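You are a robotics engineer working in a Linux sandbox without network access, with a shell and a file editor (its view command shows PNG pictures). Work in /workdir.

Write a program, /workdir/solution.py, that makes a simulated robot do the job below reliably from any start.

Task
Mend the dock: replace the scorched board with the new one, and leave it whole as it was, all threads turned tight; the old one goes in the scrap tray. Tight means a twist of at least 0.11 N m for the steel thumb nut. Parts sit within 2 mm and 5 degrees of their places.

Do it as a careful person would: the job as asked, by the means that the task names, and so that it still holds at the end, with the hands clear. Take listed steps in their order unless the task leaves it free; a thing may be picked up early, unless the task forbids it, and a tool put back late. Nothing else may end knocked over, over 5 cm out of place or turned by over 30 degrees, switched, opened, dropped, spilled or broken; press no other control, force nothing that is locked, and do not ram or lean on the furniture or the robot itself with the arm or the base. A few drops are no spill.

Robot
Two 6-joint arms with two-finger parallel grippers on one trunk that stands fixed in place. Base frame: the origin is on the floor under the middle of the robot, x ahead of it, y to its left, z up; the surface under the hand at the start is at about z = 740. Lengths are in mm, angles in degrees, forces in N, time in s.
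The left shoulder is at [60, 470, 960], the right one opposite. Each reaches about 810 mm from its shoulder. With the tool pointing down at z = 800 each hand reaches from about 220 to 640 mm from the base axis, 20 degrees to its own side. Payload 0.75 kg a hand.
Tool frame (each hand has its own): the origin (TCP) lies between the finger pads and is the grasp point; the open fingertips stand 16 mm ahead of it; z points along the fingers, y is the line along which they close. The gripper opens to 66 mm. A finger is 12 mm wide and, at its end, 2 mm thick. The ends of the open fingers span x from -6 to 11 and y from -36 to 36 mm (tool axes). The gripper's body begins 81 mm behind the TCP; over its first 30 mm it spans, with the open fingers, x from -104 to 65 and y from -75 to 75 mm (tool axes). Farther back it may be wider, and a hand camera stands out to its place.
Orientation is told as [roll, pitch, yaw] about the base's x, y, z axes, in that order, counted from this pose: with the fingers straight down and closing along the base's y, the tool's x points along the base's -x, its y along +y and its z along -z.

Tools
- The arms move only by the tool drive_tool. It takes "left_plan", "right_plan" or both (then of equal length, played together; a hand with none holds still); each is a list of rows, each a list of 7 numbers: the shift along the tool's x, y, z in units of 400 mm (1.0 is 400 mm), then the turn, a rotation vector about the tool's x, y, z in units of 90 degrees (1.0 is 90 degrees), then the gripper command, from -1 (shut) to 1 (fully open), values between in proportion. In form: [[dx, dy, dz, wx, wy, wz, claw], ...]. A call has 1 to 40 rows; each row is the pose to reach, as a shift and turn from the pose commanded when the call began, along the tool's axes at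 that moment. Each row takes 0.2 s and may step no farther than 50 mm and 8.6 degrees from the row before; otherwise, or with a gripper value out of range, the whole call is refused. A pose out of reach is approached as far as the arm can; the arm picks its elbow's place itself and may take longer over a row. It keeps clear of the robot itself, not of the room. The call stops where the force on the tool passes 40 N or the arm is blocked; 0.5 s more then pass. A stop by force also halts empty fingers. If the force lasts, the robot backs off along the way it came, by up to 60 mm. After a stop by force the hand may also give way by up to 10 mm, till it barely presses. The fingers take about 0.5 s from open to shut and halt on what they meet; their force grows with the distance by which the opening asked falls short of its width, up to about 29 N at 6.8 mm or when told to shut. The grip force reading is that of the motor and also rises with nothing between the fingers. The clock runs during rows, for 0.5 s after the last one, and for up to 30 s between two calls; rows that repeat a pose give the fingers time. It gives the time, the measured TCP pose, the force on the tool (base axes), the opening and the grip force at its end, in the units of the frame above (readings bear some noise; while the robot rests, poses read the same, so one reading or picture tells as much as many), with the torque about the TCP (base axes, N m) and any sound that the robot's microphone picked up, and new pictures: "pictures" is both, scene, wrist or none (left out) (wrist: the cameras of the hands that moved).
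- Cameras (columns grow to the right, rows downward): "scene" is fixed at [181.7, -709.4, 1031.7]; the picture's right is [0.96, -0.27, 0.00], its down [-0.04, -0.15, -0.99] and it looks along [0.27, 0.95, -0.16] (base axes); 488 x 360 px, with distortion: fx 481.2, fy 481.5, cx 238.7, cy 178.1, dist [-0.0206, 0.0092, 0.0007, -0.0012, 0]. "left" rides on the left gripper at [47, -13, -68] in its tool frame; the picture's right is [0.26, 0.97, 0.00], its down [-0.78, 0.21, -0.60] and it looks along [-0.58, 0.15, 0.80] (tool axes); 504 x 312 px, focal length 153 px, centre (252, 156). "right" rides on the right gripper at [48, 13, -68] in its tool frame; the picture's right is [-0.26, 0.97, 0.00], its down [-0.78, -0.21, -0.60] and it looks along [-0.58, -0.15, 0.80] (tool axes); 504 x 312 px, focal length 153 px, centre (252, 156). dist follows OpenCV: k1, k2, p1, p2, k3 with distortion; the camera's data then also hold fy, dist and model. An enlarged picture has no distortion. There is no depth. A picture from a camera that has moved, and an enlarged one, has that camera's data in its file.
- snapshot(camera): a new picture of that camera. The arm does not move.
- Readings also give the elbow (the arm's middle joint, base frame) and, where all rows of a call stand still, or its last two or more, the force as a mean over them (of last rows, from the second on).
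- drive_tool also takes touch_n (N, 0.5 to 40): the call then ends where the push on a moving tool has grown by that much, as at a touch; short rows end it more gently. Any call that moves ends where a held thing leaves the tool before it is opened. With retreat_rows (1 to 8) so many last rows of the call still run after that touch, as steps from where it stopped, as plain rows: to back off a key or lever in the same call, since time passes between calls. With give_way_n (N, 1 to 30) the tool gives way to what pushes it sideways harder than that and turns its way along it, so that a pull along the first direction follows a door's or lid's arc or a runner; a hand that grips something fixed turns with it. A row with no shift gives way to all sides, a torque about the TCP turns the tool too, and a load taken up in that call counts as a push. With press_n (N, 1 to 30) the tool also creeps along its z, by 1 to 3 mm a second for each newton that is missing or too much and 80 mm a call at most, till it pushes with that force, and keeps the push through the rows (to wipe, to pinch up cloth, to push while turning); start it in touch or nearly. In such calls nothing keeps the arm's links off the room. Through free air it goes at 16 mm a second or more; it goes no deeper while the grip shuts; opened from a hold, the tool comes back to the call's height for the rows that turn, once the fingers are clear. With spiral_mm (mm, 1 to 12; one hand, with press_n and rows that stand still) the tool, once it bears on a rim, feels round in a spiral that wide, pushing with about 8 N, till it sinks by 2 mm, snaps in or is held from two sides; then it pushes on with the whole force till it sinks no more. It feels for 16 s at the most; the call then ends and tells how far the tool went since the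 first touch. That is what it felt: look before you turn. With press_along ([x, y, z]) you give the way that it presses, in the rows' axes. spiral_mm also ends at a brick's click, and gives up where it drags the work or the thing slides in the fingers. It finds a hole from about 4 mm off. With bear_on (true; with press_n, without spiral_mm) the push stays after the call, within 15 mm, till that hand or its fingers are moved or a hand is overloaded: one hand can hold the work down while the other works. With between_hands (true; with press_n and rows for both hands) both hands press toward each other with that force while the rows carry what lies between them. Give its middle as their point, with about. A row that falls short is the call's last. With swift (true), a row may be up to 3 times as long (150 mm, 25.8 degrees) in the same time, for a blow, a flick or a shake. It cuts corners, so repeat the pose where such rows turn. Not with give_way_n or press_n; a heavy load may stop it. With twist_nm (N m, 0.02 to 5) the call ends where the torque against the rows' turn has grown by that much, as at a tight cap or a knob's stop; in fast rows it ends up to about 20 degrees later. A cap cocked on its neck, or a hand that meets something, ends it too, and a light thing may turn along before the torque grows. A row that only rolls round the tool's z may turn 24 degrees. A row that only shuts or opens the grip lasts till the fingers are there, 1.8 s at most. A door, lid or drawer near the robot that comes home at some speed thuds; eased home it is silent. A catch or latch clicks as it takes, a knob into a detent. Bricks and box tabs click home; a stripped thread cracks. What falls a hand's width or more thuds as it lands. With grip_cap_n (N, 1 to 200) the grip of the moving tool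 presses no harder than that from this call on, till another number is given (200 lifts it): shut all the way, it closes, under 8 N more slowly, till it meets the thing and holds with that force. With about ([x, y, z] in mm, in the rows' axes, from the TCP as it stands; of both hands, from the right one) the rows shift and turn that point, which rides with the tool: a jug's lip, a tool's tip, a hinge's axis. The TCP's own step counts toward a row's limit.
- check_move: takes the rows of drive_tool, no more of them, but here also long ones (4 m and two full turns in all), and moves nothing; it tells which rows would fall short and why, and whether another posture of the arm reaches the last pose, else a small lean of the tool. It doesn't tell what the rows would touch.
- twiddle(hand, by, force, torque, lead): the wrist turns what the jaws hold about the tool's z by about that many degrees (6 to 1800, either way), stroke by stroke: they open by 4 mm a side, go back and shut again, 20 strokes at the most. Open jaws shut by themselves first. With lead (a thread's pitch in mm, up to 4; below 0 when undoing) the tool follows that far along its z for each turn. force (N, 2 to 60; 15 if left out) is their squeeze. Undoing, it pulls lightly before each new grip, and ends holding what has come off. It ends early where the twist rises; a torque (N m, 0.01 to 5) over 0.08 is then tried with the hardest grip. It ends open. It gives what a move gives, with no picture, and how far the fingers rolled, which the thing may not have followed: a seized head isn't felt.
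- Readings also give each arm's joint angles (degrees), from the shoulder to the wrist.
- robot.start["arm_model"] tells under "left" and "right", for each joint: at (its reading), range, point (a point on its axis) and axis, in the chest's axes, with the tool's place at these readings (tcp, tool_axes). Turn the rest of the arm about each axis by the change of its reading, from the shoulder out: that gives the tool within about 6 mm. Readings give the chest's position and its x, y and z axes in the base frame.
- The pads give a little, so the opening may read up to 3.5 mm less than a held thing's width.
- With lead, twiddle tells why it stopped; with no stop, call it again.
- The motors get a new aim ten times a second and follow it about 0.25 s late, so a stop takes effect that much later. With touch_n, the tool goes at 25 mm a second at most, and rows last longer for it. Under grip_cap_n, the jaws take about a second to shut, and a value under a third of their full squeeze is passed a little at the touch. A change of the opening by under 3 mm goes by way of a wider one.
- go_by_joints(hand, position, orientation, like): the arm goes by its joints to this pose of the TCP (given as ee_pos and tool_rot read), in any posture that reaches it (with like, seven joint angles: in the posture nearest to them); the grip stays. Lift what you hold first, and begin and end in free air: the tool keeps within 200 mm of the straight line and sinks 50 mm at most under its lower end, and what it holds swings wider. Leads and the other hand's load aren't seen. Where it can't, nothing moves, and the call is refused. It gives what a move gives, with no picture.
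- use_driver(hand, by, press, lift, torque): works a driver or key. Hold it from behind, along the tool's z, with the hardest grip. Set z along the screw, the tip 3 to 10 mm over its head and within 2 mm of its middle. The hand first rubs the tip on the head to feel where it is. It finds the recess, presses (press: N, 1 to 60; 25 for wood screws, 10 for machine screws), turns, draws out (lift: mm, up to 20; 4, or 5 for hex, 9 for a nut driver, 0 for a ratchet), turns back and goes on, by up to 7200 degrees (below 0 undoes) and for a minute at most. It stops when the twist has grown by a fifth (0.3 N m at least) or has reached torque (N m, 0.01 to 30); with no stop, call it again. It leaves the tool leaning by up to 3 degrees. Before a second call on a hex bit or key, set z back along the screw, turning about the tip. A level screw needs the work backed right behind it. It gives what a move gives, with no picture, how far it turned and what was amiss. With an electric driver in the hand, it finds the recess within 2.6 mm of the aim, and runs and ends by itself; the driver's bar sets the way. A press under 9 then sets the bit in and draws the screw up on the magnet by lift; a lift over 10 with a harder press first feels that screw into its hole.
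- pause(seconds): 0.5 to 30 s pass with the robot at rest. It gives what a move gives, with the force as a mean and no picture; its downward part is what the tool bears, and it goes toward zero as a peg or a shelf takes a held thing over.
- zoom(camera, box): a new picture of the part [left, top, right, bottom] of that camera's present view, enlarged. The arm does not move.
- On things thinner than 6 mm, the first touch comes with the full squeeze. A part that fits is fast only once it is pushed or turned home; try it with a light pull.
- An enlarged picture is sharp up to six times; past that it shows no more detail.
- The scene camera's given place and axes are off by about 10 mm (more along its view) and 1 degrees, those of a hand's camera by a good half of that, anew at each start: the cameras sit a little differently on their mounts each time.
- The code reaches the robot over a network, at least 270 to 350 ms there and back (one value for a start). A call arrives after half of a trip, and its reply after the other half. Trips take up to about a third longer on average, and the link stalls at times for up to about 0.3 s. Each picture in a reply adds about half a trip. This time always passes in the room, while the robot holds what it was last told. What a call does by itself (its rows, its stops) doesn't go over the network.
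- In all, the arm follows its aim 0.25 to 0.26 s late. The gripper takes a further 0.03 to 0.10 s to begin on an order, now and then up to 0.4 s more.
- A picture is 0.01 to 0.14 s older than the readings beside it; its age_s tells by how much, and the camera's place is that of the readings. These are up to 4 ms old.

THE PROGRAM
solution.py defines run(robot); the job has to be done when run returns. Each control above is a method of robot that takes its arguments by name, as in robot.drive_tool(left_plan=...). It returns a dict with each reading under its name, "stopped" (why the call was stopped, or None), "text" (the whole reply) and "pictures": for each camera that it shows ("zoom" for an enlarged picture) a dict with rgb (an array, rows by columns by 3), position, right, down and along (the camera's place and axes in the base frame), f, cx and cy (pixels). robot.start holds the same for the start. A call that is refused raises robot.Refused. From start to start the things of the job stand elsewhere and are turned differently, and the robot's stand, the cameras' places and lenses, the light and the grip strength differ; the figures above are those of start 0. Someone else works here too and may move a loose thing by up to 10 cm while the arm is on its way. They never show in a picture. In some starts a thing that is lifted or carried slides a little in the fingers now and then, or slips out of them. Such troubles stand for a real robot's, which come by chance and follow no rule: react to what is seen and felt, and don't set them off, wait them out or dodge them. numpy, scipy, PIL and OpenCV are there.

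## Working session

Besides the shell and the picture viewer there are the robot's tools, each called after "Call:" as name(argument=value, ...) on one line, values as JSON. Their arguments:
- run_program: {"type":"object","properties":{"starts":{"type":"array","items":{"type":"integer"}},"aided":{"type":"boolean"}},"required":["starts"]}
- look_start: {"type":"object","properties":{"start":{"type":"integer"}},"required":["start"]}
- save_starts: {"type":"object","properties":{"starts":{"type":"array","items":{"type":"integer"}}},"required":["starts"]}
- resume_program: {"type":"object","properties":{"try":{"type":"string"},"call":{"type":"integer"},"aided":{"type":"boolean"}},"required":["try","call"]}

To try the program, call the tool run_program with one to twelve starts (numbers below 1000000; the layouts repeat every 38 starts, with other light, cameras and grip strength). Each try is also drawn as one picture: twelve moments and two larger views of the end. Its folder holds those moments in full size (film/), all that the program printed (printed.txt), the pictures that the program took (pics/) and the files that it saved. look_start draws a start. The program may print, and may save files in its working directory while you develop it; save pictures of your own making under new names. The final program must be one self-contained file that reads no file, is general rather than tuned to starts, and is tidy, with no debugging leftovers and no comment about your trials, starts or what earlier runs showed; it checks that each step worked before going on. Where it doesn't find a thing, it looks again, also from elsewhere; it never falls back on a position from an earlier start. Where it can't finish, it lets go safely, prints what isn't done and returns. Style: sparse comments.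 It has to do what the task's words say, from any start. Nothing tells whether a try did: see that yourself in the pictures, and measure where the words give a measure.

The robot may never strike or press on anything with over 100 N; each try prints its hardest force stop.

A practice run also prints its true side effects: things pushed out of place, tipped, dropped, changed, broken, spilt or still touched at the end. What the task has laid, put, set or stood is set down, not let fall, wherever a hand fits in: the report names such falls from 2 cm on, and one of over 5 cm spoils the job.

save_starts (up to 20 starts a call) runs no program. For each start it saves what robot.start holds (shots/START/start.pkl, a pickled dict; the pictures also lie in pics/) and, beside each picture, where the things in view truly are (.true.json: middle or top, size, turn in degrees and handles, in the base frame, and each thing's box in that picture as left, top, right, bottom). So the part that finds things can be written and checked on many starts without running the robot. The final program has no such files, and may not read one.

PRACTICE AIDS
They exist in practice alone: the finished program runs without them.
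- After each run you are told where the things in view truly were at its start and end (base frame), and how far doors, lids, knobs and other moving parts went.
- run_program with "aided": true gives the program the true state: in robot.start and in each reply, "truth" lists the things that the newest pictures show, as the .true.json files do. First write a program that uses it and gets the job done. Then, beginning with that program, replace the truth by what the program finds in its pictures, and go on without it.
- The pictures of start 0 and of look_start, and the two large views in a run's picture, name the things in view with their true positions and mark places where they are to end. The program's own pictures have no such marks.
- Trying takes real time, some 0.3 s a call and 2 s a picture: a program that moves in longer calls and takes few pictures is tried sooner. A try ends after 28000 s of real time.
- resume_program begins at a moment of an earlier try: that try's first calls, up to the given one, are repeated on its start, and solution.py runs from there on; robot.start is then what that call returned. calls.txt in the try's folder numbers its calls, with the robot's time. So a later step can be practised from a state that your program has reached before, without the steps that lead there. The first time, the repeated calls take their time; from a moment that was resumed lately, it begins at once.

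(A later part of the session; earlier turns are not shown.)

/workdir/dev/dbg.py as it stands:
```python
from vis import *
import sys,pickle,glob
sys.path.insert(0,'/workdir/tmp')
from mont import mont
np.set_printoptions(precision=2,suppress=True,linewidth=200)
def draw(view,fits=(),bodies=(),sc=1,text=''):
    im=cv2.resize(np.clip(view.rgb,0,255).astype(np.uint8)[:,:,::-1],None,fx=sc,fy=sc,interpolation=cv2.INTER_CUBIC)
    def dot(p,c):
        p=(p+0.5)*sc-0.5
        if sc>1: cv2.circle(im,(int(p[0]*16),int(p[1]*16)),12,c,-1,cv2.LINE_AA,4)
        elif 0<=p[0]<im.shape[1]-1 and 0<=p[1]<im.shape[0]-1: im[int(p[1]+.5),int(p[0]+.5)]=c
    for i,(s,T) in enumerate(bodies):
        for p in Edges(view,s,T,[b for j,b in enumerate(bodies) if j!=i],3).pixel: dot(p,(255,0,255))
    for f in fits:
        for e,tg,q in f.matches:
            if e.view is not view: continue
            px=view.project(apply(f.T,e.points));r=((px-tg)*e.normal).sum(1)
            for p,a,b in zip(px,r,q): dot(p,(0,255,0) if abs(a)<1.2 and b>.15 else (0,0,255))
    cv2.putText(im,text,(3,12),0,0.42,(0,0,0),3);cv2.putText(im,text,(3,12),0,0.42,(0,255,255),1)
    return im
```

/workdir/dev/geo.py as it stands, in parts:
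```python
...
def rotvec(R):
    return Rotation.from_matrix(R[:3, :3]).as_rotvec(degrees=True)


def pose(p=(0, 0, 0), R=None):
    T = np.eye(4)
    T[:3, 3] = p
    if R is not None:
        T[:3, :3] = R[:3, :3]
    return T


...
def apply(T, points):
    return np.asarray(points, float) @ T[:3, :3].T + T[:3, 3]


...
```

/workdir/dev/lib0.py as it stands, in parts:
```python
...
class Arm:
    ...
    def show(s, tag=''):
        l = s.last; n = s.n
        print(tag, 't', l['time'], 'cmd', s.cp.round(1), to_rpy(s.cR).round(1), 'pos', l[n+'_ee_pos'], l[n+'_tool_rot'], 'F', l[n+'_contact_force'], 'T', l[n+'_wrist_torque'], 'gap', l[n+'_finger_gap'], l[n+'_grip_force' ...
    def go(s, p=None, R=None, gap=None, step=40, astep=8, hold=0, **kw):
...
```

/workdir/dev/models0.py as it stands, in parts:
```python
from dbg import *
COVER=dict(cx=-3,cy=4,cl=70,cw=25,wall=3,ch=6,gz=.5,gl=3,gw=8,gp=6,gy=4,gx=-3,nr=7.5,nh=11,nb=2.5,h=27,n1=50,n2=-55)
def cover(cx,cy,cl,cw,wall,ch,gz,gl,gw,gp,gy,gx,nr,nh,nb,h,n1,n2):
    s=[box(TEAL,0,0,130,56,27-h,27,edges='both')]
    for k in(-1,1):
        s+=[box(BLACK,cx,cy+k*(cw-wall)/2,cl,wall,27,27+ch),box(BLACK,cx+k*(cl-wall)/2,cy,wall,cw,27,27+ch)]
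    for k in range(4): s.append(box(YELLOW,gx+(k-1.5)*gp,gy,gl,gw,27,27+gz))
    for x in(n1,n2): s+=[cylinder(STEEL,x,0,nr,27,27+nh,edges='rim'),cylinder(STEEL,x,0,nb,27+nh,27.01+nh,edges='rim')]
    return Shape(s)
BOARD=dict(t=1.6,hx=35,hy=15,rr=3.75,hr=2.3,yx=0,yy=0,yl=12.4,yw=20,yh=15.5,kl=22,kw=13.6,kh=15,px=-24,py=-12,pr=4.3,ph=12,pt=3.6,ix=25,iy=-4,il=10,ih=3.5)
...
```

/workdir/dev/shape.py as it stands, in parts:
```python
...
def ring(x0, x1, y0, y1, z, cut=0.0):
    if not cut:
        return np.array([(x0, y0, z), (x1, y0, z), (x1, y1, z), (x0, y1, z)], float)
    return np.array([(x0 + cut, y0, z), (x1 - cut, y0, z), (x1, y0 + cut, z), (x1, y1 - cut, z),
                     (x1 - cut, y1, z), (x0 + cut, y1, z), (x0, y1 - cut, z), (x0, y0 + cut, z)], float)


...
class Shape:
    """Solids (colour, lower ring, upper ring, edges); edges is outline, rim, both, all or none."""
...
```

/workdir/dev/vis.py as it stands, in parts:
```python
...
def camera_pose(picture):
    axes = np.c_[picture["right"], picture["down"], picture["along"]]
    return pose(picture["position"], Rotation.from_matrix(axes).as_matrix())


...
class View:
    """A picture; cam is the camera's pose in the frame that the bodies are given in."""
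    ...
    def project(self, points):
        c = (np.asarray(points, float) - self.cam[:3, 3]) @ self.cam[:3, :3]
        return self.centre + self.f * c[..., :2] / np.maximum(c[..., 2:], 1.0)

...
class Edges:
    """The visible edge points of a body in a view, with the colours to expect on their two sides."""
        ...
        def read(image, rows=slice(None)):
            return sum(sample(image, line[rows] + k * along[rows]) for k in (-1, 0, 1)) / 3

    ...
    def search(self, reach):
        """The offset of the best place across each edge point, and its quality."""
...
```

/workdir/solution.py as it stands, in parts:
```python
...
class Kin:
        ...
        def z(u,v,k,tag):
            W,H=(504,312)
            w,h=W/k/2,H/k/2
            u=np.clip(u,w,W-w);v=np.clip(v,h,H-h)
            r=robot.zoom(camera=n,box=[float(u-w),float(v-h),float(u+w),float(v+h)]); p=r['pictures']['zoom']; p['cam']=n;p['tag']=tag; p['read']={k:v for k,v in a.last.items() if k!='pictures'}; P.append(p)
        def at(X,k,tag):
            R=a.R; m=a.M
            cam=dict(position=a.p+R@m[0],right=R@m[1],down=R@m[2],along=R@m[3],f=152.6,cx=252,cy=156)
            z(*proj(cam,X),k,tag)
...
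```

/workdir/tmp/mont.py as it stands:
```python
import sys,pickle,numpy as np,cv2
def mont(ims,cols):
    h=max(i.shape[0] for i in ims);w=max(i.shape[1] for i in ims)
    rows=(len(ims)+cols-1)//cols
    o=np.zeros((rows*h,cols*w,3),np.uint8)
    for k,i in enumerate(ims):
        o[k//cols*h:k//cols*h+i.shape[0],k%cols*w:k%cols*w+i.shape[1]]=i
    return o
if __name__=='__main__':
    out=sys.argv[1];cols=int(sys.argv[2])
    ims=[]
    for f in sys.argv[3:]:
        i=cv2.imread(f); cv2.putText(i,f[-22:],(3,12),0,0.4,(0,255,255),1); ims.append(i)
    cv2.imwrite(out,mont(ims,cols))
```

View /workdir/tmp/a.png

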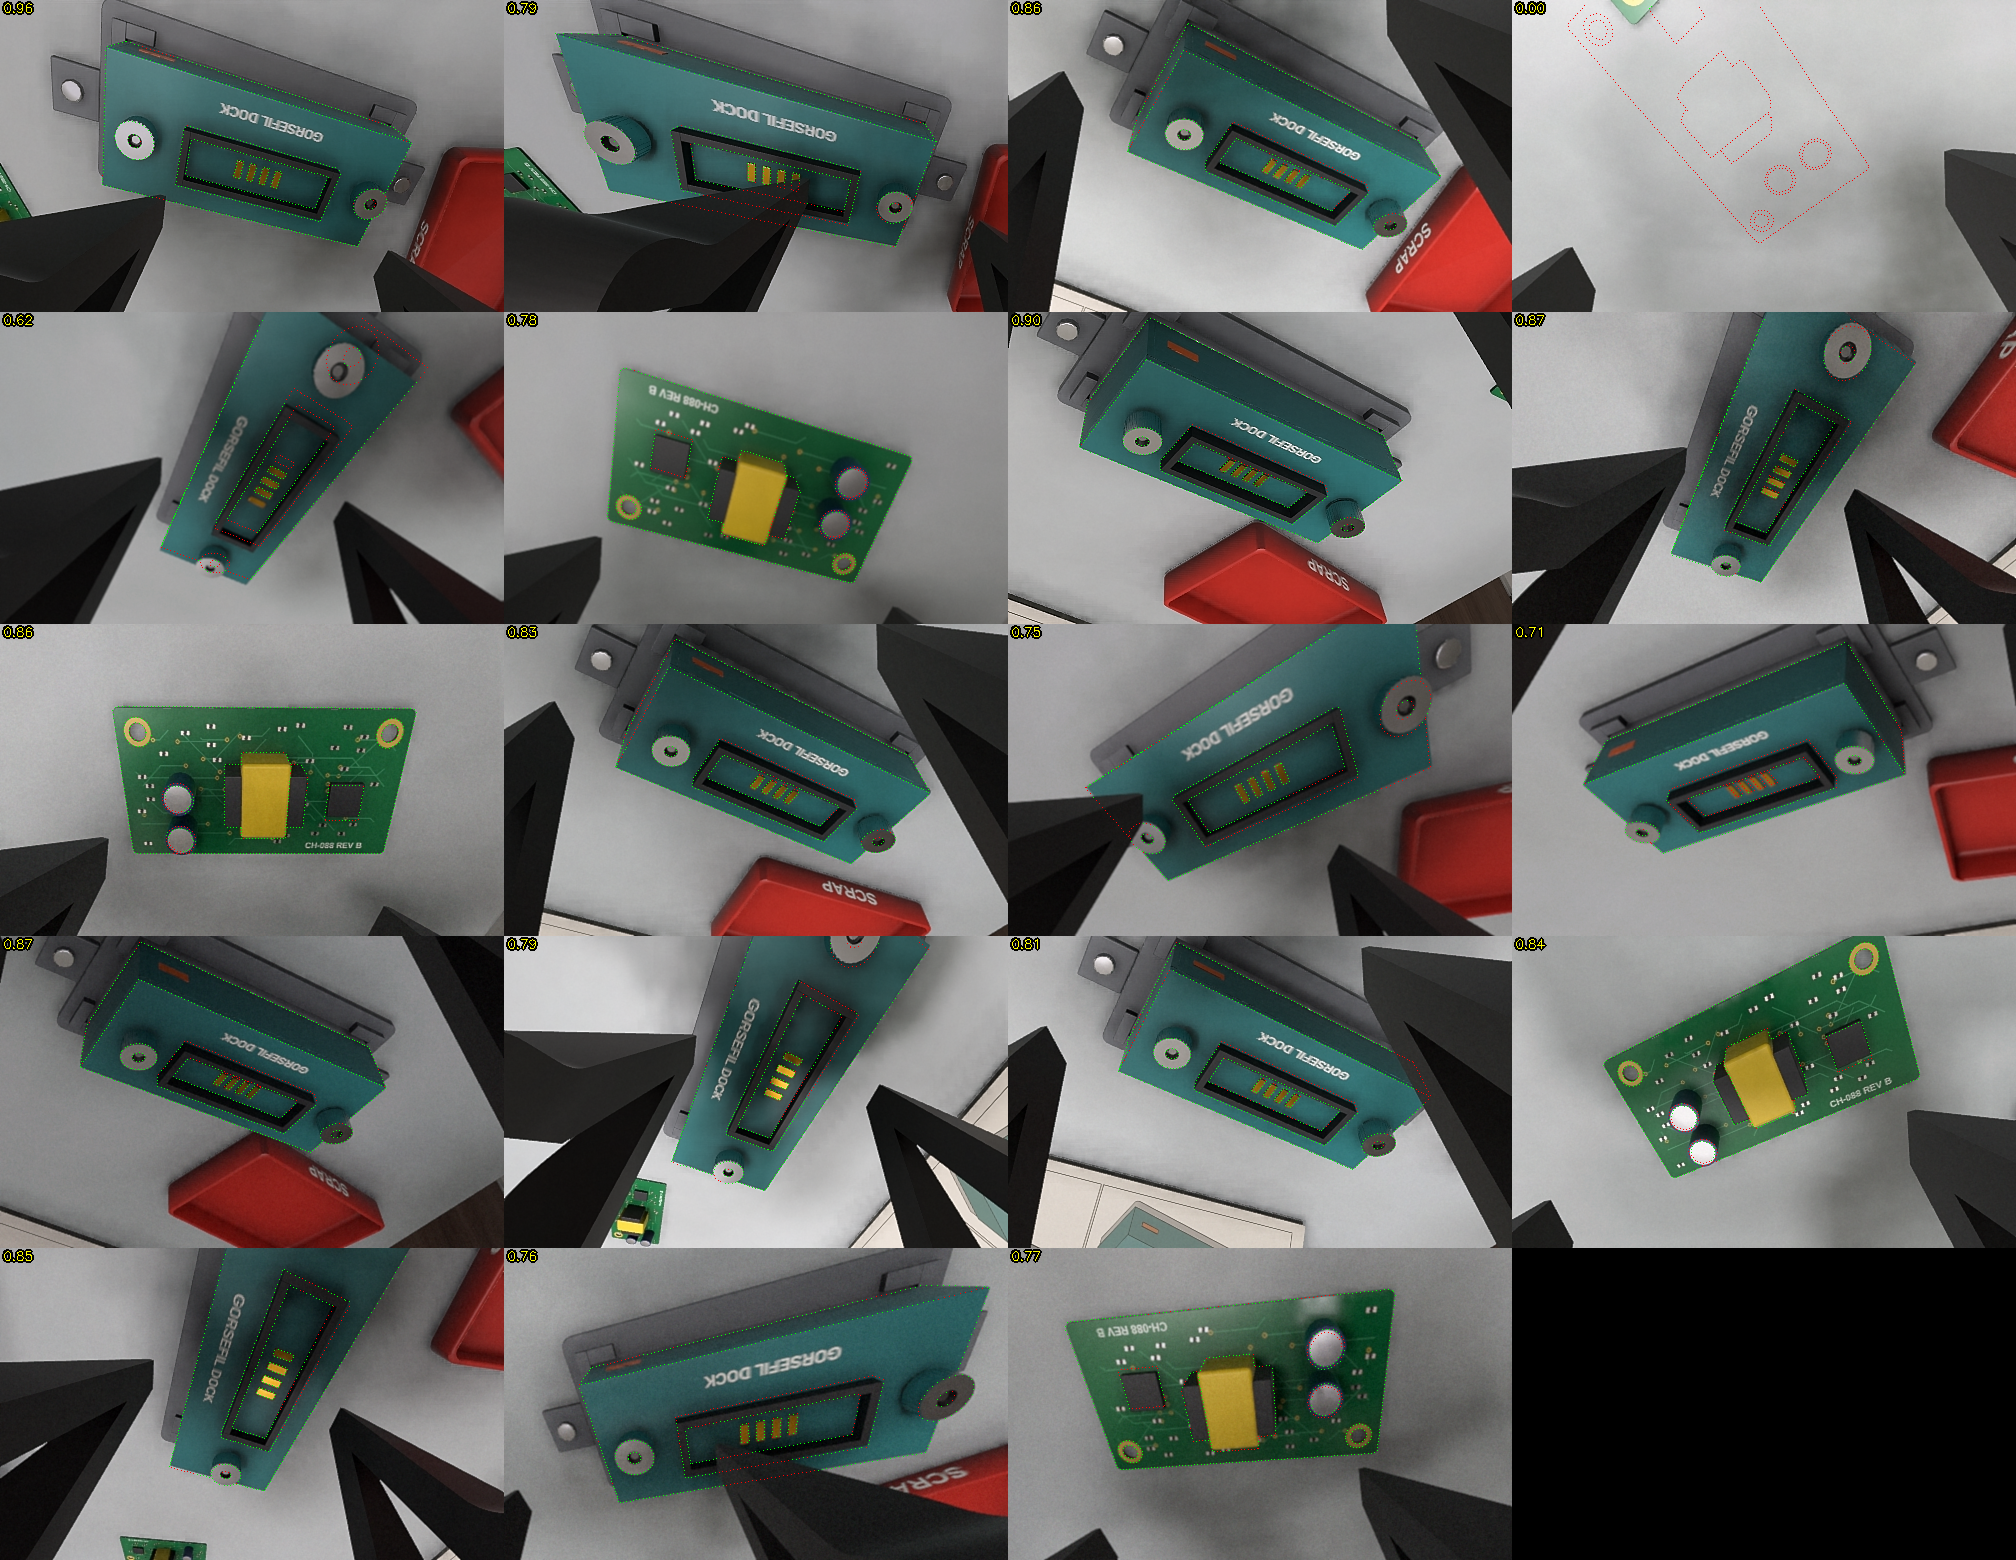

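```bash
cd /workdir/dev; cat >> dbg.py <<'E'
def bundle(build,par,obs,free=None,reach=3,prior=1.0):
    """obs: list of (list of (view,kwargs,others)), T; one GN step on par, poses marginalised"""
    keys=list(free or par); H=np.eye(len(keys))*prior; g=np.zeros(len(keys)); cache={}
    def shapes(kw):
        k=tuple(kw.items())
        if k not in cache: cache[k]=[build(**par,**kw)]+[build(**{**par,n:par[n]+1e-3},**kw) for n in keys]
        return cache[k]
    allr=[];sc=[]
    for o in obs:
        T=o['T']
        for it in range(2):
            Js=[];rs=[];ws=[]
            for v,kw,oth in o['views']:
                S=shapes(kw);e=Edges(v,S[0],T,oth,3)
                if not len(e.pixel): continue
                off,q=e.search(reach);tg=e.pixel+e.normal*off[:,None]
                res=lambda s,T:((v.project(apply(T,s.at(e.edge,e.t)))-tg)*e.normal).sum(1)
                r=res(S[0],T)
                Js.append(np.stack([(res(S[0],T@pose(d[:3]*.01,rot(d[3:]*.01)))-r)/.01 for d in np.eye(6)]+[(res(s,T)-r)/1e-3 for s in S[1:]],1))
                rs.append(r);ws.append(q*np.clip(1-(r/(reach*1.0))**2,0,1)**2)
            J=np.vstack(Js);r=np.concatenate(rs);w=np.concatenate(ws)
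            A=J.T@(J*w[:,None]);b=J.T@(w*r)
            pr=np.array(o.get('prior',[1e-3]*6));aw=inv(o.get('T0',T))@T
            A[:6,:6]+=np.diag(pr);b[:6]+=pr*np.r_[aw[:3,3],rotvec(aw)]
            Ai=np.linalg.inv(A[:6,:6]);d=-Ai@b[:6]
            if it==0: T=T@pose(d[:3],rot(d[3:]))
        o['tmp']=(T,Ai,A[:6,6:],b[:6])
        H+=A[6:,6:]-A[6:,:6]@Ai@A[:6,6:];g+=b[6:]-A[6:,:6]@Ai@b[:6]
        allr.append(np.sqrt((w*r*r).sum()/w.sum()));sc.append(((abs(r)<1.2)&(w>.1)).mean());o['score']=sc[-1]
    dp=-np.linalg.solve(H,g)
    for o in obs:
        T,Ai,B,b=o['tmp'];d=-Ai@(b+B@dp);o['T']=T@pose(d[:3],rot(d[3:]))
    par=dict(par)
    for k,x in zip(keys,dp): par[k]=round(float(par[k]+x),3)
    print('rms %.3f score %.3f'%(np.mean(allr),np.mean(sc)))
    return par
E
cat > t2.py <<'E'
from models0 import *
O=pickle.load(open('../tmp/fits1.pkl','rb'))
for tag,build,par in(('dock',cover,COVER),('board',board,BOARD)):
    obs=[dict(views=[(View(p,camera_pose(p)),{},[])],T=T) for f,p,T0,T,s in O if p['tag']==tag and s>.7]
    for r in(5,4,3,2,2): par=bundle(build,par,obs,reach=r)
    print(par)
E
python3 t2.py
cat > t3.py <<'E'
from dbg import *
ims=[]
for f in sorted(glob.glob('../runs/007_*/z.pkl'))[:4]:
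    P,T=pickle.load(open(f,'rb'))
    for p in P:
        if p['tag']=='fin': ims.append(cv2.resize((255*(p['rgb'][:,:,::-1]/255)**.6).astype(np.uint8),None,fx=.66,fy=.66))
cv2.imwrite('../tmp/a.png',mont(ims,6))
acc={}
for s in range(38):
    d=pickle.load(open(f'../shots/{s}/start.pkl','rb'))
ims=[cv2.resize((255*(pickle.load(open(f'../shots/{s}/start.pkl','rb'))['pictures']['right']['rgb'][:,:,::-1]/255)**.5).astype(np.uint8),None,fx=3,fy=3,interpolation=cv2.INTER_CUBIC) for s in (1,)]
cv2.imwrite('../tmp/b.png',mont(ims,1))
E
python3 t3.py
```

```text
rms 0.774 score 0.812
rms 0.423 score 0.889
rms 0.335 score 0.906
rms 0.292 score 0.911
rms 0.291 score 0.911
{'cx': -2.518, 'cy': 4.085, 'cl': 70.309, 'cw': 24.085, 'wall': 2.949, 'ch': 5.937, 'gz': 1.344, 'gl': 2.591, 'gw': 7.58, 'gp': 6.026, 'gy': 4.036, 'gx': -2.463, 'nr': 7.55, 'nh': 10.985, 'nb': 2.709, 'h': 26.214, 'n1': 50.192, 'n2': -55.229}
rms 0.707 score 0.789
rms 0.471 score 0.851
rms 0.352 score 0.899
rms 0.269 score 0.894
rms 0.252 score 0.889
{'t': 1.486, 'hx': 35.053, 'hy': 15.032, 'rr': 3.671, 'hr': 2.356, 'yx': -0.02, 'yy': 0.001, 'yl': 12.595, 'yw': 19.663, 'yh': 15.113, 'kl': 21.895, 'kw': 13.835, 'kh': 14.669, 'px': -24.039, 'py': -12.059, 'pr': 3.852, 'ph': 12.275, 'pt': 3.866, 'ix': 25.066, 'iy': -3.053, 'il': 9.876, 'ih': 3.835}
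```

View /workdir/tmp/a.png

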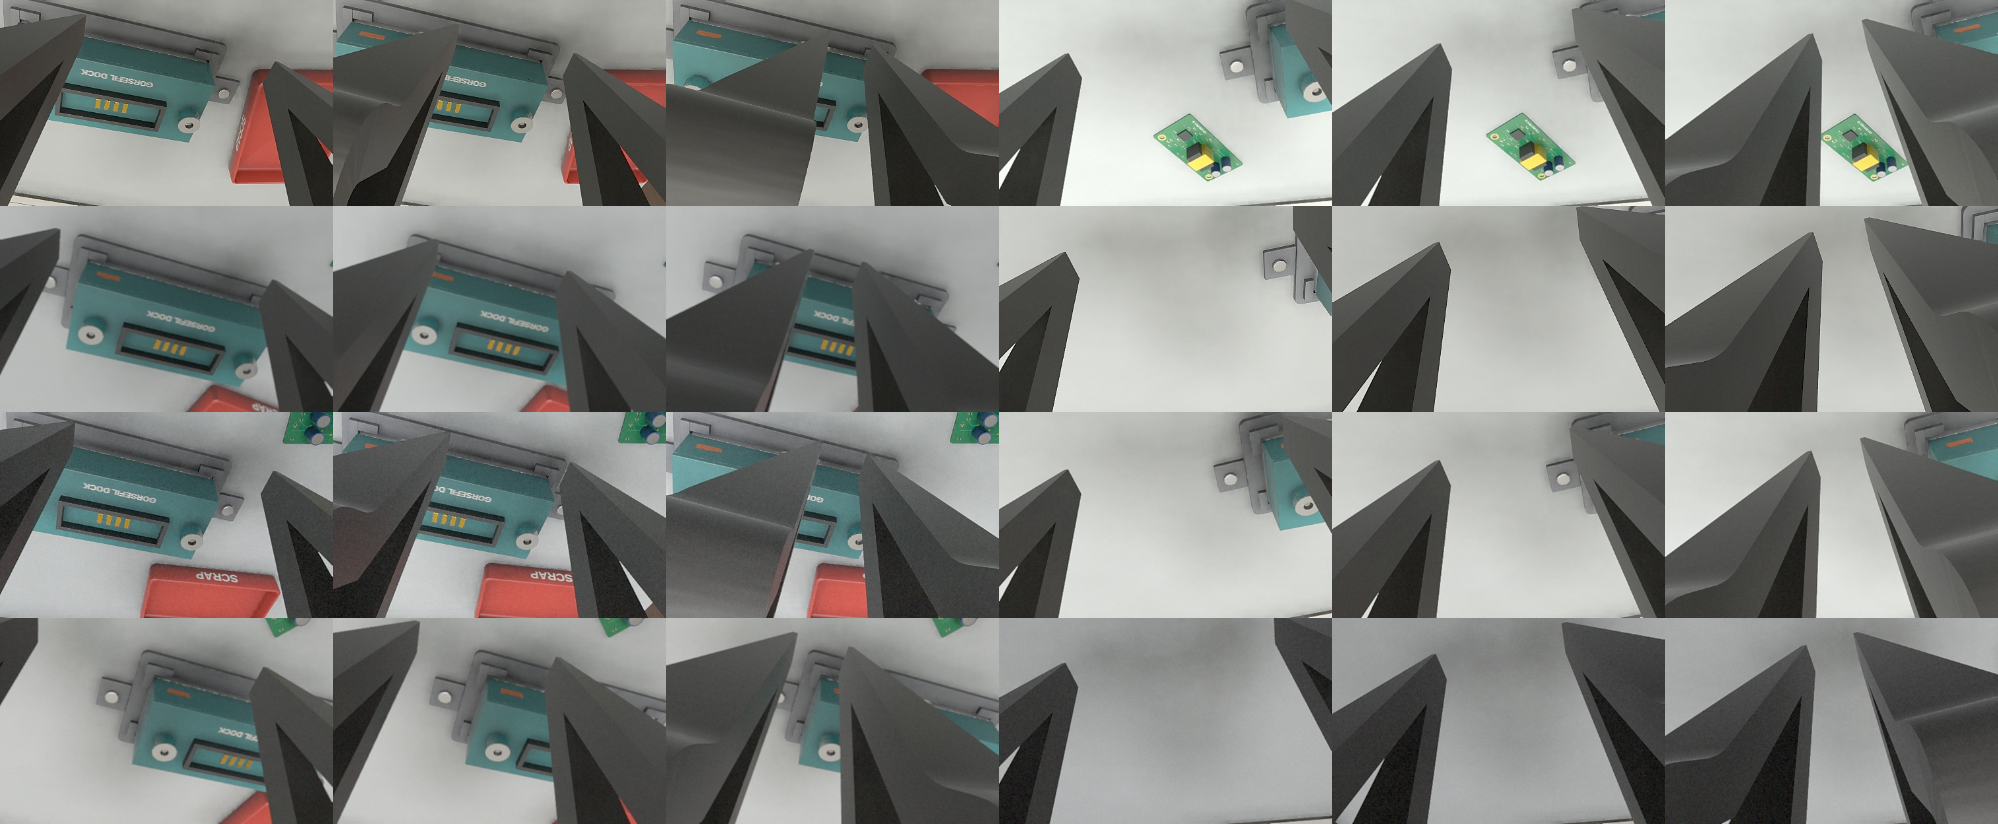

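```bash
cd /workdir/dev; cat >> models0.py <<'E'
FING=dict(zt=16,xc=2.5,w=4.7,t=1.2,s1=17,s2=17,sb=19,dy=0,si=0,wo=0)
def fingers(zt,xc,w,t,s1,s2,sb,dy,si,wo,gap):
    S=[];tn=lambda a:np.tan(np.radians(a))
    def rg(z,k,extra=0):
        h=zt-z
        r=ring(xc-w-tn(s1)*h,xc+w+tn(s2)*h,gap/2+dy+tn(si)*h,gap/2+dy+t+tn(sb)*h+extra,z)
        r[2,0]+=wo*h/40;r[3,0]-=wo*h/40
        return r*(1,k,1)
    for k in(-1,1):
        S.append((BLACK,rg(-22,k),rg(zt,k),'outline'))
        S.append((HIDDEN,rg(-40,k,4),rg(-22,k),'none'))
        S.append((HIDDEN,rg(-40,k,12)-(0,0,15),rg(-40,k,4),'none'))
    return Shape(S)
def tool_pose(r,n): return pose(r[n+'_ee_pos'],Rotation.from_euler('xyz',r[n+'_tool_rot'],degrees=True).as_matrix()@DOWN)
def nominal(n):
    s=1 if n=='left' else -1
    r=np.array([.256*s,.9667,0]);a=np.array([-.5764,.1526*s,.8028])
    return camera_pose(dict(position=(47.5,-12.4*s,-67.3),right=r,along=a,down=np.cross(a,r)))
E
cat > t4.py <<'E'
from models0 import *
obs=[]
for f in sorted(glob.glob('../runs/007_*/z.pkl')):
    P,T=pickle.load(open(f,'rb'))
    for n in('left','right'):
        V=[(View(p,nominal(n)),dict(gap=p['read'][n+'_finger_gap']),[]) for p in P if p['tag']=='fin' and p['cam']==n]
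        F=fit([V[1][0]],fingers(**FING,**V[1][1]),np.eye(4),spread=(3,3,3,.1,.1,.1),search=50,reaches=(25,20,16),pivot=nominal(n)[:3,3])
        obs.append(dict(views=V,T=F.T,T0=np.eye(4),prior=[.1,.1,.1,4,4,4],n=n))
par=FING
fr=['w','t','s1','s2','sb']
for r in(30,30,25,20,15,10,6,4,3): par=bundle(fingers,par,obs,fr,reach=r)
print(par)
for r in(4,3,3,2,2,2): par=bundle(fingers,par,obs,fr+['si','dy','wo'],reach=r)
print(par)
ims=[]
for o in obs:
    M=inv(o['T'])@nominal(o['n'])
    print(o['n'],'%.2f'%o['score'],(M-nominal(o['n']))[:3,3],rotvec(o['T']))
    for v,kw,_ in o['views']: ims.append(draw(v,bodies=[(fingers(**par,**kw),o['T'])]))
cv2.imwrite('../tmp/a.png',mont(ims[:12],3))
E
python3 t4.py
```

```text
rms 6.019 score 0.168
rms 4.013 score 0.393
rms 3.508 score 0.430
rms 3.057 score 0.464
rms 2.547 score 0.493
rms 1.907 score 0.523
rms 1.264 score 0.556
rms 0.857 score 0.585
rms 0.619 score 0.606
{'zt': 16, 'xc': 2.5, 'w': 5.086, 't': 1.341, 's1': 7.774, 's2': 12.404, 'sb': 21.495, 'dy': 0, 'si': 0, 'wo': 0}
rms 0.755 score 0.611
rms 0.573 score 0.639
rms 0.548 score 0.696
rms 0.375 score 0.769
rms 0.337 score 0.837
rms 0.252 score 0.849
{'zt': 16, 'xc': 2.5, 'w': 4.983, 't': 1.696, 's1': 19.659, 's2': 15.062, 'sb': 24.198, 'dy': -0.096, 'si': 5.611, 'wo': -3.112}
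left 0.74 [ 3.38 -7.14 -7.21] [ 0.41 -0.7   0.46]
right 0.89 [-1.58 -3.97  1.61] [ 0.37  0.07 -0.62]
left 0.82 [ 3.93 -1.86  4.63] [0.33 0.35 0.4 ]
right 0.99 [-5.7  -4.32  3.35] [-0.39 -0.69 -0.25]
left 0.80 [ 0.54 -3.29 -4.59] [-0.05 -1.16  0.18]
right 0.90 [-0.03 -2.61  1.79] [-0.14 -0.03 -0.24]
left 0.87 [-2.71  4.9   4.1 ] [0.07 0.82 0.53]
right 1.00 [-1.6  -0.11 -2.32] [-1.02  0.28 -0.06]
left 0.82 [-9.97 -6.49 -3.25] [-0.61  0.26  0.06]
right 0.95 [-0.08  0.04 -3.04] [ 0.21 -0.06 -0.07]
left 0.44 [-5.66  2.52 -6.89] [0.39 0.6  0.47]
right 0.96 [3.74 8.84 3.23] [-0.3   0.33  0.1 ]
```

View /workdir/tmp/a.png

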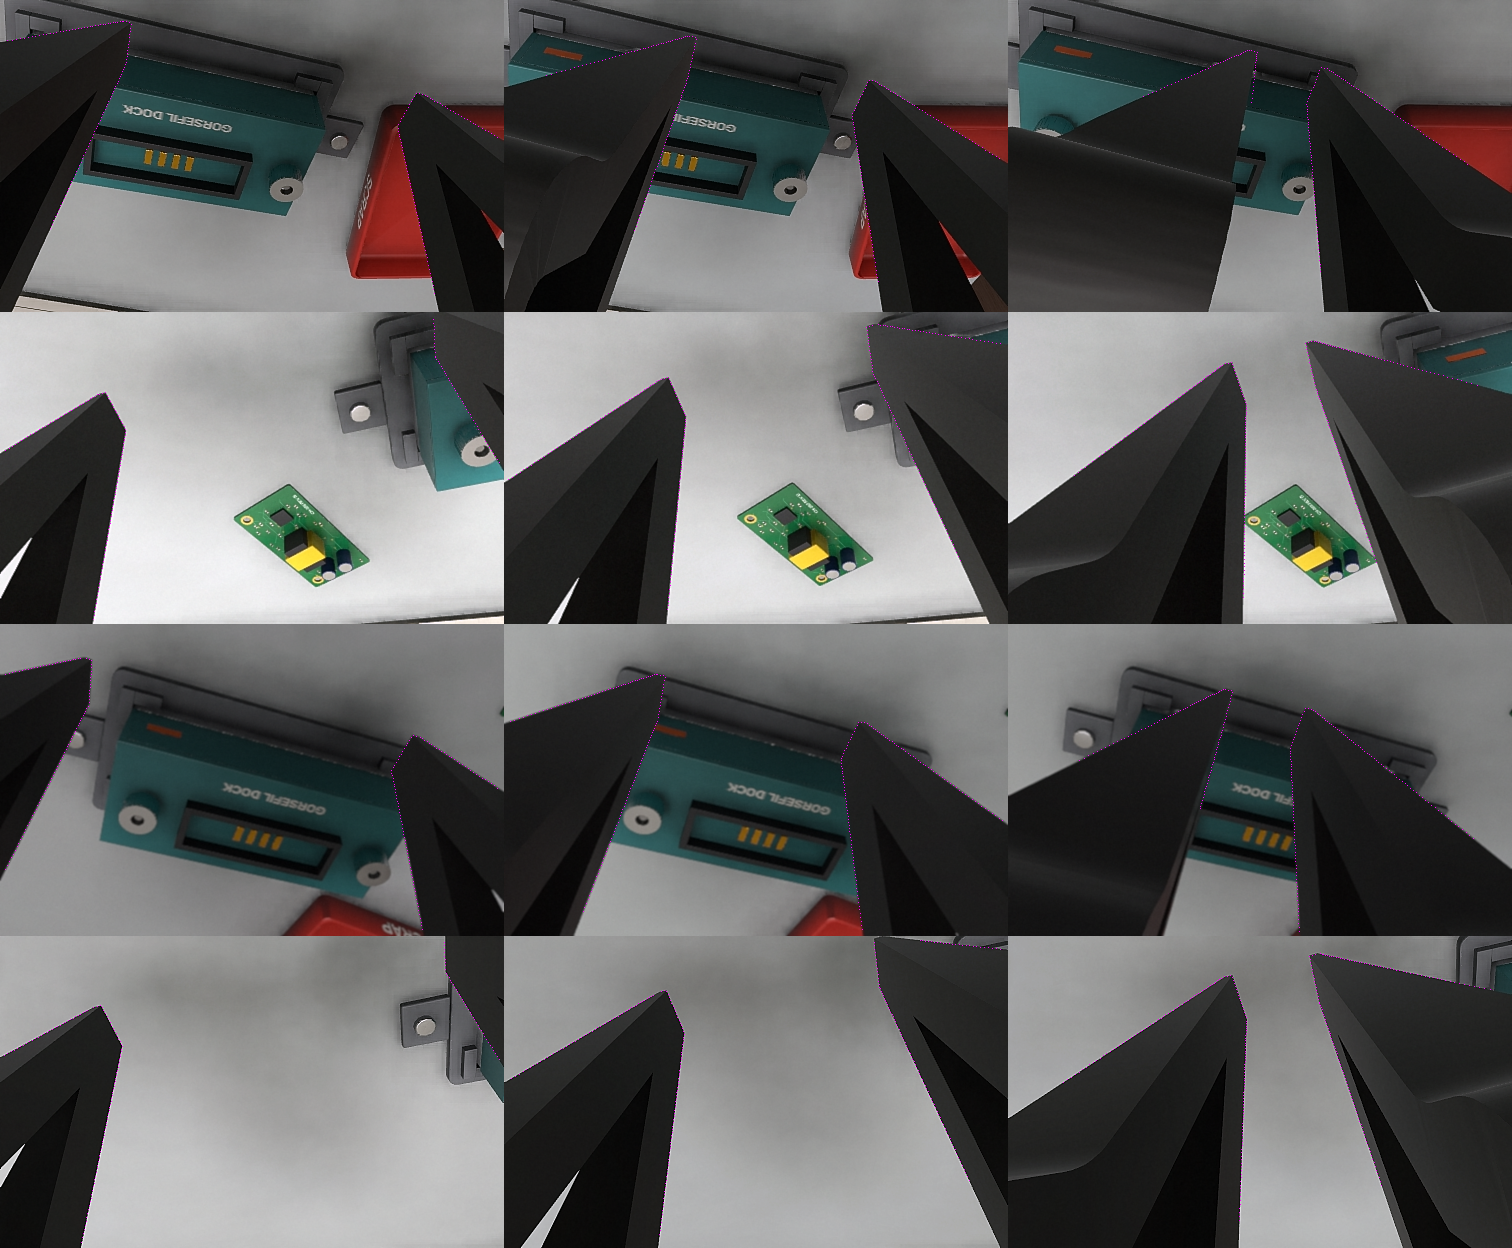

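```bash
cd /workdir/dev; python3 - <<'E'
s=open('models0.py').read()
s=s.replace("FING=dict(zt=16,xc=2.5,w=4.7,t=1.2,s1=17,s2=17,sb=19,dy=0,si=0,wo=0)","FING={'zt': 16, 'xc': 2.5, 'w': 4.983, 't': 1.696, 's1': 19.659, 's2': 15.062, 'sb': 24.198, 'dy': -0.096, 'si': 5.611, 'wo': -3.112,'tz':0,'dx':0}")
s=s.replace("si,wo,gap","si,wo,tz,dx,gap").replace("        return r*(1,k,1)","        r[:,2]+=(r[:,0]-xc)*tn(tz)*(z==zt);r[:,0]+=k*dx\n        return r*(1,k,1)")
s=s.replace("n1=50,n2=-55)","n1=50,n2=-55,L=130,W=56,Lt=130,Wt=56)").replace("h,n1,n2):","h,n1,n2,L,W,Lt,Wt):").replace("s=[box(TEAL,0,0,130,56,27-h,27,edges='both')]","s=[(TEAL,ring(-L/2,L/2,-W/2,W/2,27-h),ring(-Lt/2,Lt/2,-Wt/2,Wt/2,27),'both')]")
open('models0.py','w').write(s)
s=open('t4.py').read()
s=s.replace("for r in(30,30,25,20,15,10,6,4,3): par=bundle(fingers,par,obs,fr,reach=r)","for r in(30,25,20,15,10,6,4): par=bundle(fingers,par,obs,['t'],reach=r,prior=1e4)")
s=s.replace("(4,3,3,2,2,2)","(6,5,4,4,3,3,3,2,2,2,2,2)").replace("'wo']","'wo','tz','dx']")
s+="pickle.dump([inv(o['T'])@nominal(o['n']) for o in obs],open('../tmp/mounts.pkl','wb'))\n"
open('t4.py','w').write(s)
E
python3 t4.py | tail -16
cat > t2.py <<'E'
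from models0 import *
O=pickle.load(open('../tmp/fits1.pkl','rb'))
par={**COVER,'cx':-2.5,'gx':-2.5,'cw':24,'gz':1.3,'gl':2.6,'gw':7.6}
sel=[o for o in O if o[1]['tag']=='dock' and o[4]>.68]
obs=[dict(views=[(View(p,camera_pose(p)),{},[])],T=T) for f,p,T0,T,s in sel]
for r in(5,4,3,2,2): par=bundle(cover,par,obs,[k for k in par if k not in('n1','n2')],reach=r)
print(par)
pickle.dump([(f,p,T0,o['T']) for (f,p,T0,T,s),o in zip(sel,obs)],open('../tmp/fits2.pkl','wb'))
E
python3 t2.py
cat > t5.py <<'E'
from models0 import *
O=pickle.load(open('../tmp/fits2.pkl','rb'));M=pickle.load(open('../tmp/mounts.pkl','rb'))
fs=sorted(glob.glob('../runs/007_*/z.pkl'))
for f,p,T0,T in O:
    n=p['cam'];m=M[fs.index(f)*2+(n=='right')]
    true=T0@inv(T)@camera_pose(p)@inv(m);rd=tool_pose(p['read'],n)
    print(f[12:19],n[0],np.delete(p['read'][n+'_joint angles'],2),'dp',(true-rd)[:3,3],'dw',rotvec(true@inv(rd)),'wrist',apply(true,[0,0,-200])-apply(rd,[0,0,-200]),(inv(rd)@camera_pose(p))[:3,3])
E
python3 t5.py
```

```text
rms 0.183 score 0.877
rms 0.184 score 0.878
rms 0.183 score 0.877
{'zt': 16, 'xc': 2.5, 'w': 4.966, 't': 1.713, 's1': 19.83, 's2': 6.756, 'sb': 24.24, 'dy': -0.105, 'si': 5.706, 'wo': 2.966, 'tz': 0.947, 'dx': 0.03}
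left 0.75 [ 3.44 -7.06 -7.16] [ 0.36 -0.67  0.45]
right 0.89 [-1.49 -3.95  1.7 ] [ 0.33  0.13 -0.59]
left 0.82 [ 3.97 -1.91  4.7 ] [0.34 0.38 0.45]
right 0.99 [-5.61 -4.32  3.44] [-0.41 -0.63 -0.2 ]
left 0.81 [ 0.59 -3.39 -4.5 ] [-0.02 -1.12  0.24]
right 0.90 [ 0.04 -2.59  1.89] [-0.18  0.03 -0.21]
left 0.87 [-2.7   4.79  4.14] [0.11 0.82 0.61]
right 1.00 [-1.53 -0.11 -2.22] [-1.05  0.33 -0.02]
left 0.84 [-10.07  -6.51  -3.25] [-0.59  0.14  0.06]
right 0.95 [-0.    0.04 -2.95] [ 0.19 -0.01 -0.03]
left 0.74 [-5.18  3.21 -1.91] [0.21 0.21 0.21]
right 0.99 [3.77 8.94 3.35] [-0.37  0.36  0.1 ]
rms 0.547 score 0.873
rms 0.382 score 0.887
rms 0.314 score 0.900
rms 0.266 score 0.906
rms 0.264 score 0.906
{'cx': -2.494, 'cy': 4.12, 'cl': 70.071, 'cw': 23.96, 'wall': 2.96, 'ch': 5.907, 'gz': 1.326, 'gl': 2.57, 'gw': 7.531, 'gp': 6.006, 'gy': 4.074, 'gx': -2.432, 'nr': 7.51, 'nh': 11.063, 'nb': 2.692, 'h': 26.095, 'n1': 50, 'n2': -55, 'L': 129.762, 'W': 55.903, 'Lt': 129.773, 'Wt': 55.506}
start0/ l [53.  41.6 64.  -0.2 75.4 53. ] dp [-0.01  0.69  0.7 ] dw [ 1.3  -0.95  0.94] wrist [-3.26 -3.86  0.57] [ 46.37 -12.84 -67.49]
start0/ l [49.6 38.  80.5 -0.2 62.7 49.3] dp [-0.35  0.43  0.42] dw [ 1.22 -0.9   0.63] wrist [-3.43 -3.83  0.31] [ 46.51 -12.94 -67.75]
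start0/ l [53.  40.2 60.6 -0.2 80.3  8.1] dp [-0.06  1.53  0.5 ] dw [ 1.21 -1.09  1.12] wrist [-3.75 -2.7   0.38] [ 46.54 -12.25 -67.79]
start0/ l [54.4 26.2 90.7 -0.2 65.3  9.1] dp [ 0.99  2.22 -0.15] dw [ 0.86 -0.91  0.51] wrist [-2.12 -0.78 -0.24] [ 46.94 -11.9  -67.73]
start0/ l [ 55.8  16.7 105.3  -0.3  59.9  10.6] dp [ 1.94  2.34 -0.45] dw [ 0.72 -0.87  0.32] wrist [-1.05 -0.15 -0.52] [ 46.77 -11.69 -67.59]
start0/ r [55.5 52.5 51.2 -0.1 76.8 55.4] dp [ 0.01 -3.7   1.02] dw [-0.8   1.07 -1.29] wrist [ 3.8  -0.98  0.94] [ 47.89  12.6  -67.33]
start0/ r [60.3 40.8 65.3 -0.1 75.9 15.2] dp [ 0.85 -5.53  0.53] dw [-0.66  1.2  -1.28] wrist [ 5.2  -3.34  0.35] [ 48.2   12.84 -66.98]
start0/ r [62.1 29.8 84.2 -0.2 67.9 16.8] dp [ 1.86 -4.67  0.73] dw [-0.71  1.03 -1.3 ] wrist [ 5.62 -2.3   0.56] [ 47.81  12.64 -67.29]
start16 l [49.4 33.  79.4  0.2 68.3 49.3] dp [-1.69  2.88  3.77] dw [-2.38  3.1   2.21] wrist [ 8.99 11.44  3.25] [ 47.09 -11.45 -67.55]
start16 l [48.  38.  76.6  0.1 66.4 47.9] dp [-0.74  2.66  3.94] dw [-2.62  3.4   2.26] wrist [11.04 12.11  3.34] [ 46.93 -11.77 -67.78]
start16 l [47.5 37.9 81.   0.1 63.1 91.8] dp [0.09 2.06 3.66] dw [-2.25  3.92  2.47] wrist [13.79 10.39  2.92] [ 46.19 -12.06 -67.64]
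start16 l [49.2 40.4 74.1  0.1 66.4  4.2] dp [-0.78  3.98  3.93] dw [-2.67  3.46  2.25] wrist [11.2  13.61  3.31] [ 47.94 -11.73 -67.27]
start16 l [45.6 31.4 92.   0.1 57.5 45.2] dp [-1.38  2.83  3.22] dw [-2.53  2.69  2.81] wrist [ 7.9  12.01  2.79] [ 47.16 -11.62 -67.68]
start16 l [49.4 31.5 76.7  0.1 72.9  4.7] dp [-1.76  4.1   3.7 ] dw [-2.89  3.32  1.75] wrist [ 9.72 14.42  3.09] [ 48.23 -11.69 -67.87]
start16 l [ 50.3  19.  102.    0.   60.7   5.2] dp [-1.98  3.79  2.9 ] dw [-2.59  3.18  2.59] wrist [ 9.1  13.24  2.37] [ 48.36 -11.69 -67.5 ]
start16 l [ 51.3   9.8 115.3   0.   56.3   6.2] dp [-2.22  3.51  2.47] dw [-2.41  3.07  2.84] wrist [ 8.46 12.34  1.99] [ 48.38 -11.63 -67.36]
start16 r [62.7 50.8 43.9  0.1 86.1 17.6] dp [-3.65  4.59 -0.02] dw [ 2.17 -0.69  1.52] wrist [-6.   -3.   -0.08] [ 47.77  12.35 -66.96]
start16 r [64.5 38.2 69.6  0.1 74.1 19.1] dp [-3.25  5.41 -0.25] dw [ 2.18 -0.56  1.55] wrist [-5.25 -2.14 -0.16] [ 47.59  12.49 -67.05]
start26 l [52.8 41.6 64.  -0.1 75.1 52.9] dp [-1.07 -1.87 -0.71] dw [ 0.67 -1.37  1.34] wrist [-5.76 -4.24 -0.78] [ 46.3  -12.13 -67.79]
start26 l [51.2 46.3 61.1 -0.1 73.5 51.3] dp [-1.15 -1.5  -0.84] dw [ 0.6  -1.24  1.24] wrist [-5.41 -3.6  -0.89] [ 46.54 -12.3  -67.47]
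start26 l [52.6 48.9 57.9 -0.1 74.   7.6] dp [-1.04 -0.65 -0.91] dw [ 0.51 -1.11  1.25] wrist [-4.83 -2.46 -0.95] [ 47.26 -11.71 -67.39]
start26 l [ 53.   46.1  65.9  -0.3  70.1 -27. ] dp [-0.47 -0.06 -1.19] dw [ 0.35 -1.14  1.27] wrist [-4.27 -1.24 -1.2 ] [ 48.01 -11.54 -67.43]
start26 l [49.5 37.9 80.5 -0.1 62.8 48.9] dp [-1.37 -1.14 -0.93] dw [ 0.63 -1.38  1.12] wrist [-6.1  -3.35 -0.98] [ 46.69 -12.02 -67.53]
start26 l [52.8 40.  60.7 -0.2 80.1  8.1] dp [-1.26 -0.74 -1.16] dw [ 0.51 -1.39  1.48] wrist [-6.04 -2.56 -1.22] [ 47.02 -11.58 -67.51]
start26 l [54.4 26.2 90.8 -0.2 64.8  9.3] dp [-0.14 -0.51 -1.16] dw [ 0.28 -1.17  1.04] wrist [-4.12 -1.47 -1.17] [ 47.05 -11.58 -67.74]
start26 l [ 55.7  16.7 105.7  -0.2  59.3  10.7] dp [ 0.39 -0.38 -1.34] dw [ 0.24 -1.17  0.88] wrist [-3.63 -1.21 -1.34] [ 47.3  -11.63 -67.57]
start26 r [55.7 52.1 51.8  0.1 76.5 55.3] dp [-0.63  0.2   0.56] dw [-0.24 -0.92 -2.22] wrist [-3.78  1.08  0.54] [ 47.57  12.51 -66.98]
start26 r [60.3 40.5 65.6 -0.1 75.9 15.1] dp [ 0.15 -0.97  0.34] dw [ 0.09 -0.86 -2.12] wrist [-2.64 -1.36  0.38] [ 47.77  12.67 -67.29]
start26 r [62.1 29.6 84.5 -0.1 67.8 16.6] dp [ 0.8  -1.21  0.31] dw [ 0.06 -0.83 -1.95] wrist [-1.91 -1.47  0.34] [ 47.71  12.49 -67.07]
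start3/ l [45.3 28.2 89.5  0.2 63.9 45.1] dp [-1.84  2.24  1.  ] dw [-1.09  0.94  2.02] wrist [1.48 6.24 0.94] [ 48.02 -11.33 -67.42]
start3/ l [43.7 31.9 87.6  0.2 61.6 43.4] dp [-1.06  2.38  1.3 ] dw [-1.17  1.06  2.03] wrist [2.64 6.66 1.22] [ 47.74 -11.06 -67.3 ]
start3/ l [43.1 31.9 91.4  0.2 58.3 87.5] dp [-0.41  1.44  1.21] dw [-0.77  1.71  2.12] wrist [5.63 4.42 1.01] [ 47.   -11.21 -67.4 ]
start3/ l [45.3 33.8 86.7  0.1 60.4  0.6] dp [-0.81  3.13  1.24] dw [-1.18  1.38  2.21] wrist [4.   7.43 1.12] [ 48.38 -11.89 -67.41]
start3/ l [ 45.4  32.2  91.8  -0.1  58.1 -34.3] dp [-0.51  3.91  0.94] dw [-1.5   1.37  2.19] wrist [4.37 9.39 0.84] [ 49.26 -12.72 -67.66]
start3/ l [45.5 25.5 87.7 -0.1 68.9  0.6] dp [-0.93  3.21  1.04] dw [-1.51  1.5   1.9 ] wrist [4.37 8.73 0.92] [ 48.73 -11.61 -67.66]
start3/ l [ 45.6  13.  111.1  -0.1  57.7   0.5] dp [-1.33  3.34  0.64] dw [-1.48  1.34  2.07] wrist [3.42 8.75 0.53] [ 48.87 -11.69 -67.64]
start3/ l [ 45.7   3.8 123.9   0.   53.7   0.5] dp [-1.32  3.11  0.14] dw [-1.34  1.3   2.2 ] wrist [3.27 8.   0.03] [ 49.01 -11.82 -67.22]
start3/ r [66.9 48.3 48.9 -0.2 83.5 21.8] dp [-3.93  2.88  2.8 ] dw [ 2.54  1.01 -0.21] wrist [-0.42 -6.    2.67] [ 47.23  12.2  -66.88]
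start32 l [49.3 33.5 78.8 -0.1 68.7 49. ] dp [ 1.63  2.46 -0.06] dw [ 1.28 -0.98  0.1 ] wrist [-1.77 -2.   -0.17] [ 48.72 -12.41 -67.36]
start32 l [47.9 38.4 76.  -0.1 66.7 47.8] dp [ 1.7   2.15 -0.11] dw [ 1.47 -0.67  0.05] wrist [-0.63 -2.96 -0.24] [ 48.78 -12.34 -67.37]
start32 l [49.2 40.5 74.1 -0.1 66.6  4.5] dp [1.87 2.48 0.16] dw [ 1.32 -0.69  0.13] wrist [-0.51 -2.1   0.05] [ 48.75 -13.09 -67.52]
start32 l [ 49.4  38.3  80.3  -0.3  63.3 -30.5] dp [ 1.81  3.38 -0.23] dw [ 1.11 -0.87 -0.08] wrist [-1.24 -0.49 -0.34] [ 48.63 -13.64 -67.1 ]
start32 l [49.3 31.2 76.2 -0.2 73.4  4.4] dp [ 3.02  3.22 -0.49] dw [ 1.16 -0.5   0.2 ] wrist [ 1.28 -0.84 -0.58] [ 48.77 -13.14 -67.3 ]
start32 l [ 50.3  19.  101.6  -0.2  61.1   5.2] dp [ 1.69  4.04 -1.02] dw [ 1.02 -1.05 -0.19] wrist [-1.98  0.49 -1.12] [ 48.8  -12.99 -67.16]
start32 l [ 51.1   9.7 115.1  -0.2  56.6   6.1] dp [ 2.32  4.54 -1.37] dw [ 0.91 -1.01 -0.33] wrist [-1.22  1.37 -1.45] [ 49.13 -13.13 -67.31]
start32 r [62.5 50.8 44.3  0.1 85.7 17.3] dp [ 0.48  0.64 -2.59] dw [-0.87 -2.67 -2.81] wrist [-8.64  3.83 -2.81] [ 47.31  12.23 -67.47]
start32 r [64.6 38.2 69.6  0.1 74.2 18.9] dp [ 1.43  0.83 -2.56] dw [-0.83 -2.63 -2.17] wrist [-7.46  3.78 -2.74] [ 47.49  12.21 -67.47]
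start36 l [54.1 29.2 87.9 -0.2 64.8 54.3] dp [-5.89 -8.79  1.38] dw [-2.51 -1.68 -4.08] wrist [-11.85  -0.03   1.43] [ 45.96 -12.85 -67.25]
start36 l [52.2 32.3 86.8 -0.2 62.  52.2] dp [-5.32 -8.55  1.67] dw [-2.63 -1.26 -4.11] wrist [-9.62  0.7   1.6 ] [ 46.17 -12.72 -67.61]
start36 l [51.8 32.3 90.8 -0.1 58.6 96.3] dp [-4.93 -9.28  1.47] dw [-2.38 -1.51 -4.11] wrist [-10.28  -1.03   1.53] [ 46.75 -13.69 -67.38]
start36 l [53.7 34.4 85.3 -0.3 60.7  9.1] dp [-5.03 -8.39  1.69] dw [-2.55 -0.97 -3.95] wrist [-8.24  0.66  1.53] [ 46.1  -11.87 -67.74]
start36 l [ 54.   32.8  90.2  -0.3  58.9 -25.6] dp [-4.81 -7.9   1.54] dw [-2.88 -1.13 -4.05] wrist [-8.83  2.09  1.61] [ 47.1  -11.45 -67.74]
start36 l [ 50.4  25.9 101.3  -0.3  53.5  50.2] dp [-5.4  -8.34  1.31] dw [-2.64 -1.94 -4.05] wrist [-12.02   1.07   1.12] [ 46.27 -12.82 -67.7 ]
start36 l [54.2 25.9 86.1 -0.3 69.1  9.6] dp [-5.47 -7.66  1.71] dw [-2.79 -1.5  -4.1 ] wrist [-10.6    2.16   1.62] [ 46.15 -11.83 -67.71]
start36 l [ 56.3  14.3 108.9  -0.4  58.4  11.5] dp [-5.41 -7.38  1.14] dw [-2.98 -1.39 -4.14] wrist [-10.28   3.05   1.14] [ 46.75 -11.6  -67.42]
start36 l [ 58.3   5.  121.5  -0.4  54.8  13.5] dp [-5.22 -7.67  0.48] dw [-3.22 -1.33 -4.25] wrist [-9.82  3.64  0.42] [ 46.58 -11.83 -67.51]
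start36 r [62.4 58.2 39.6  0.3 82.5 61.8] dp [ 1.31 -6.34 -2.14] dw [-1.24  0.27  1.26] wrist [ 2.19 -1.97 -2.21] [ 47.86  12.5  -66.99]
start36 r [67.5 46.8 54.3  0.  80.8 22.3] dp [ 2.1  -7.5  -2.04] dw [-1.16  0.37  1.31] wrist [ 3.2  -3.38 -2.22] [ 47.6   12.76 -67.28]
start36 r [70.  34.7 75.5  0.  71.8 24.6] dp [ 2.65 -7.69 -1.94] dw [-1.23  0.48  1.26] wrist [ 4.14 -3.35 -2.15] [ 48.09  12.97 -67.23]
```

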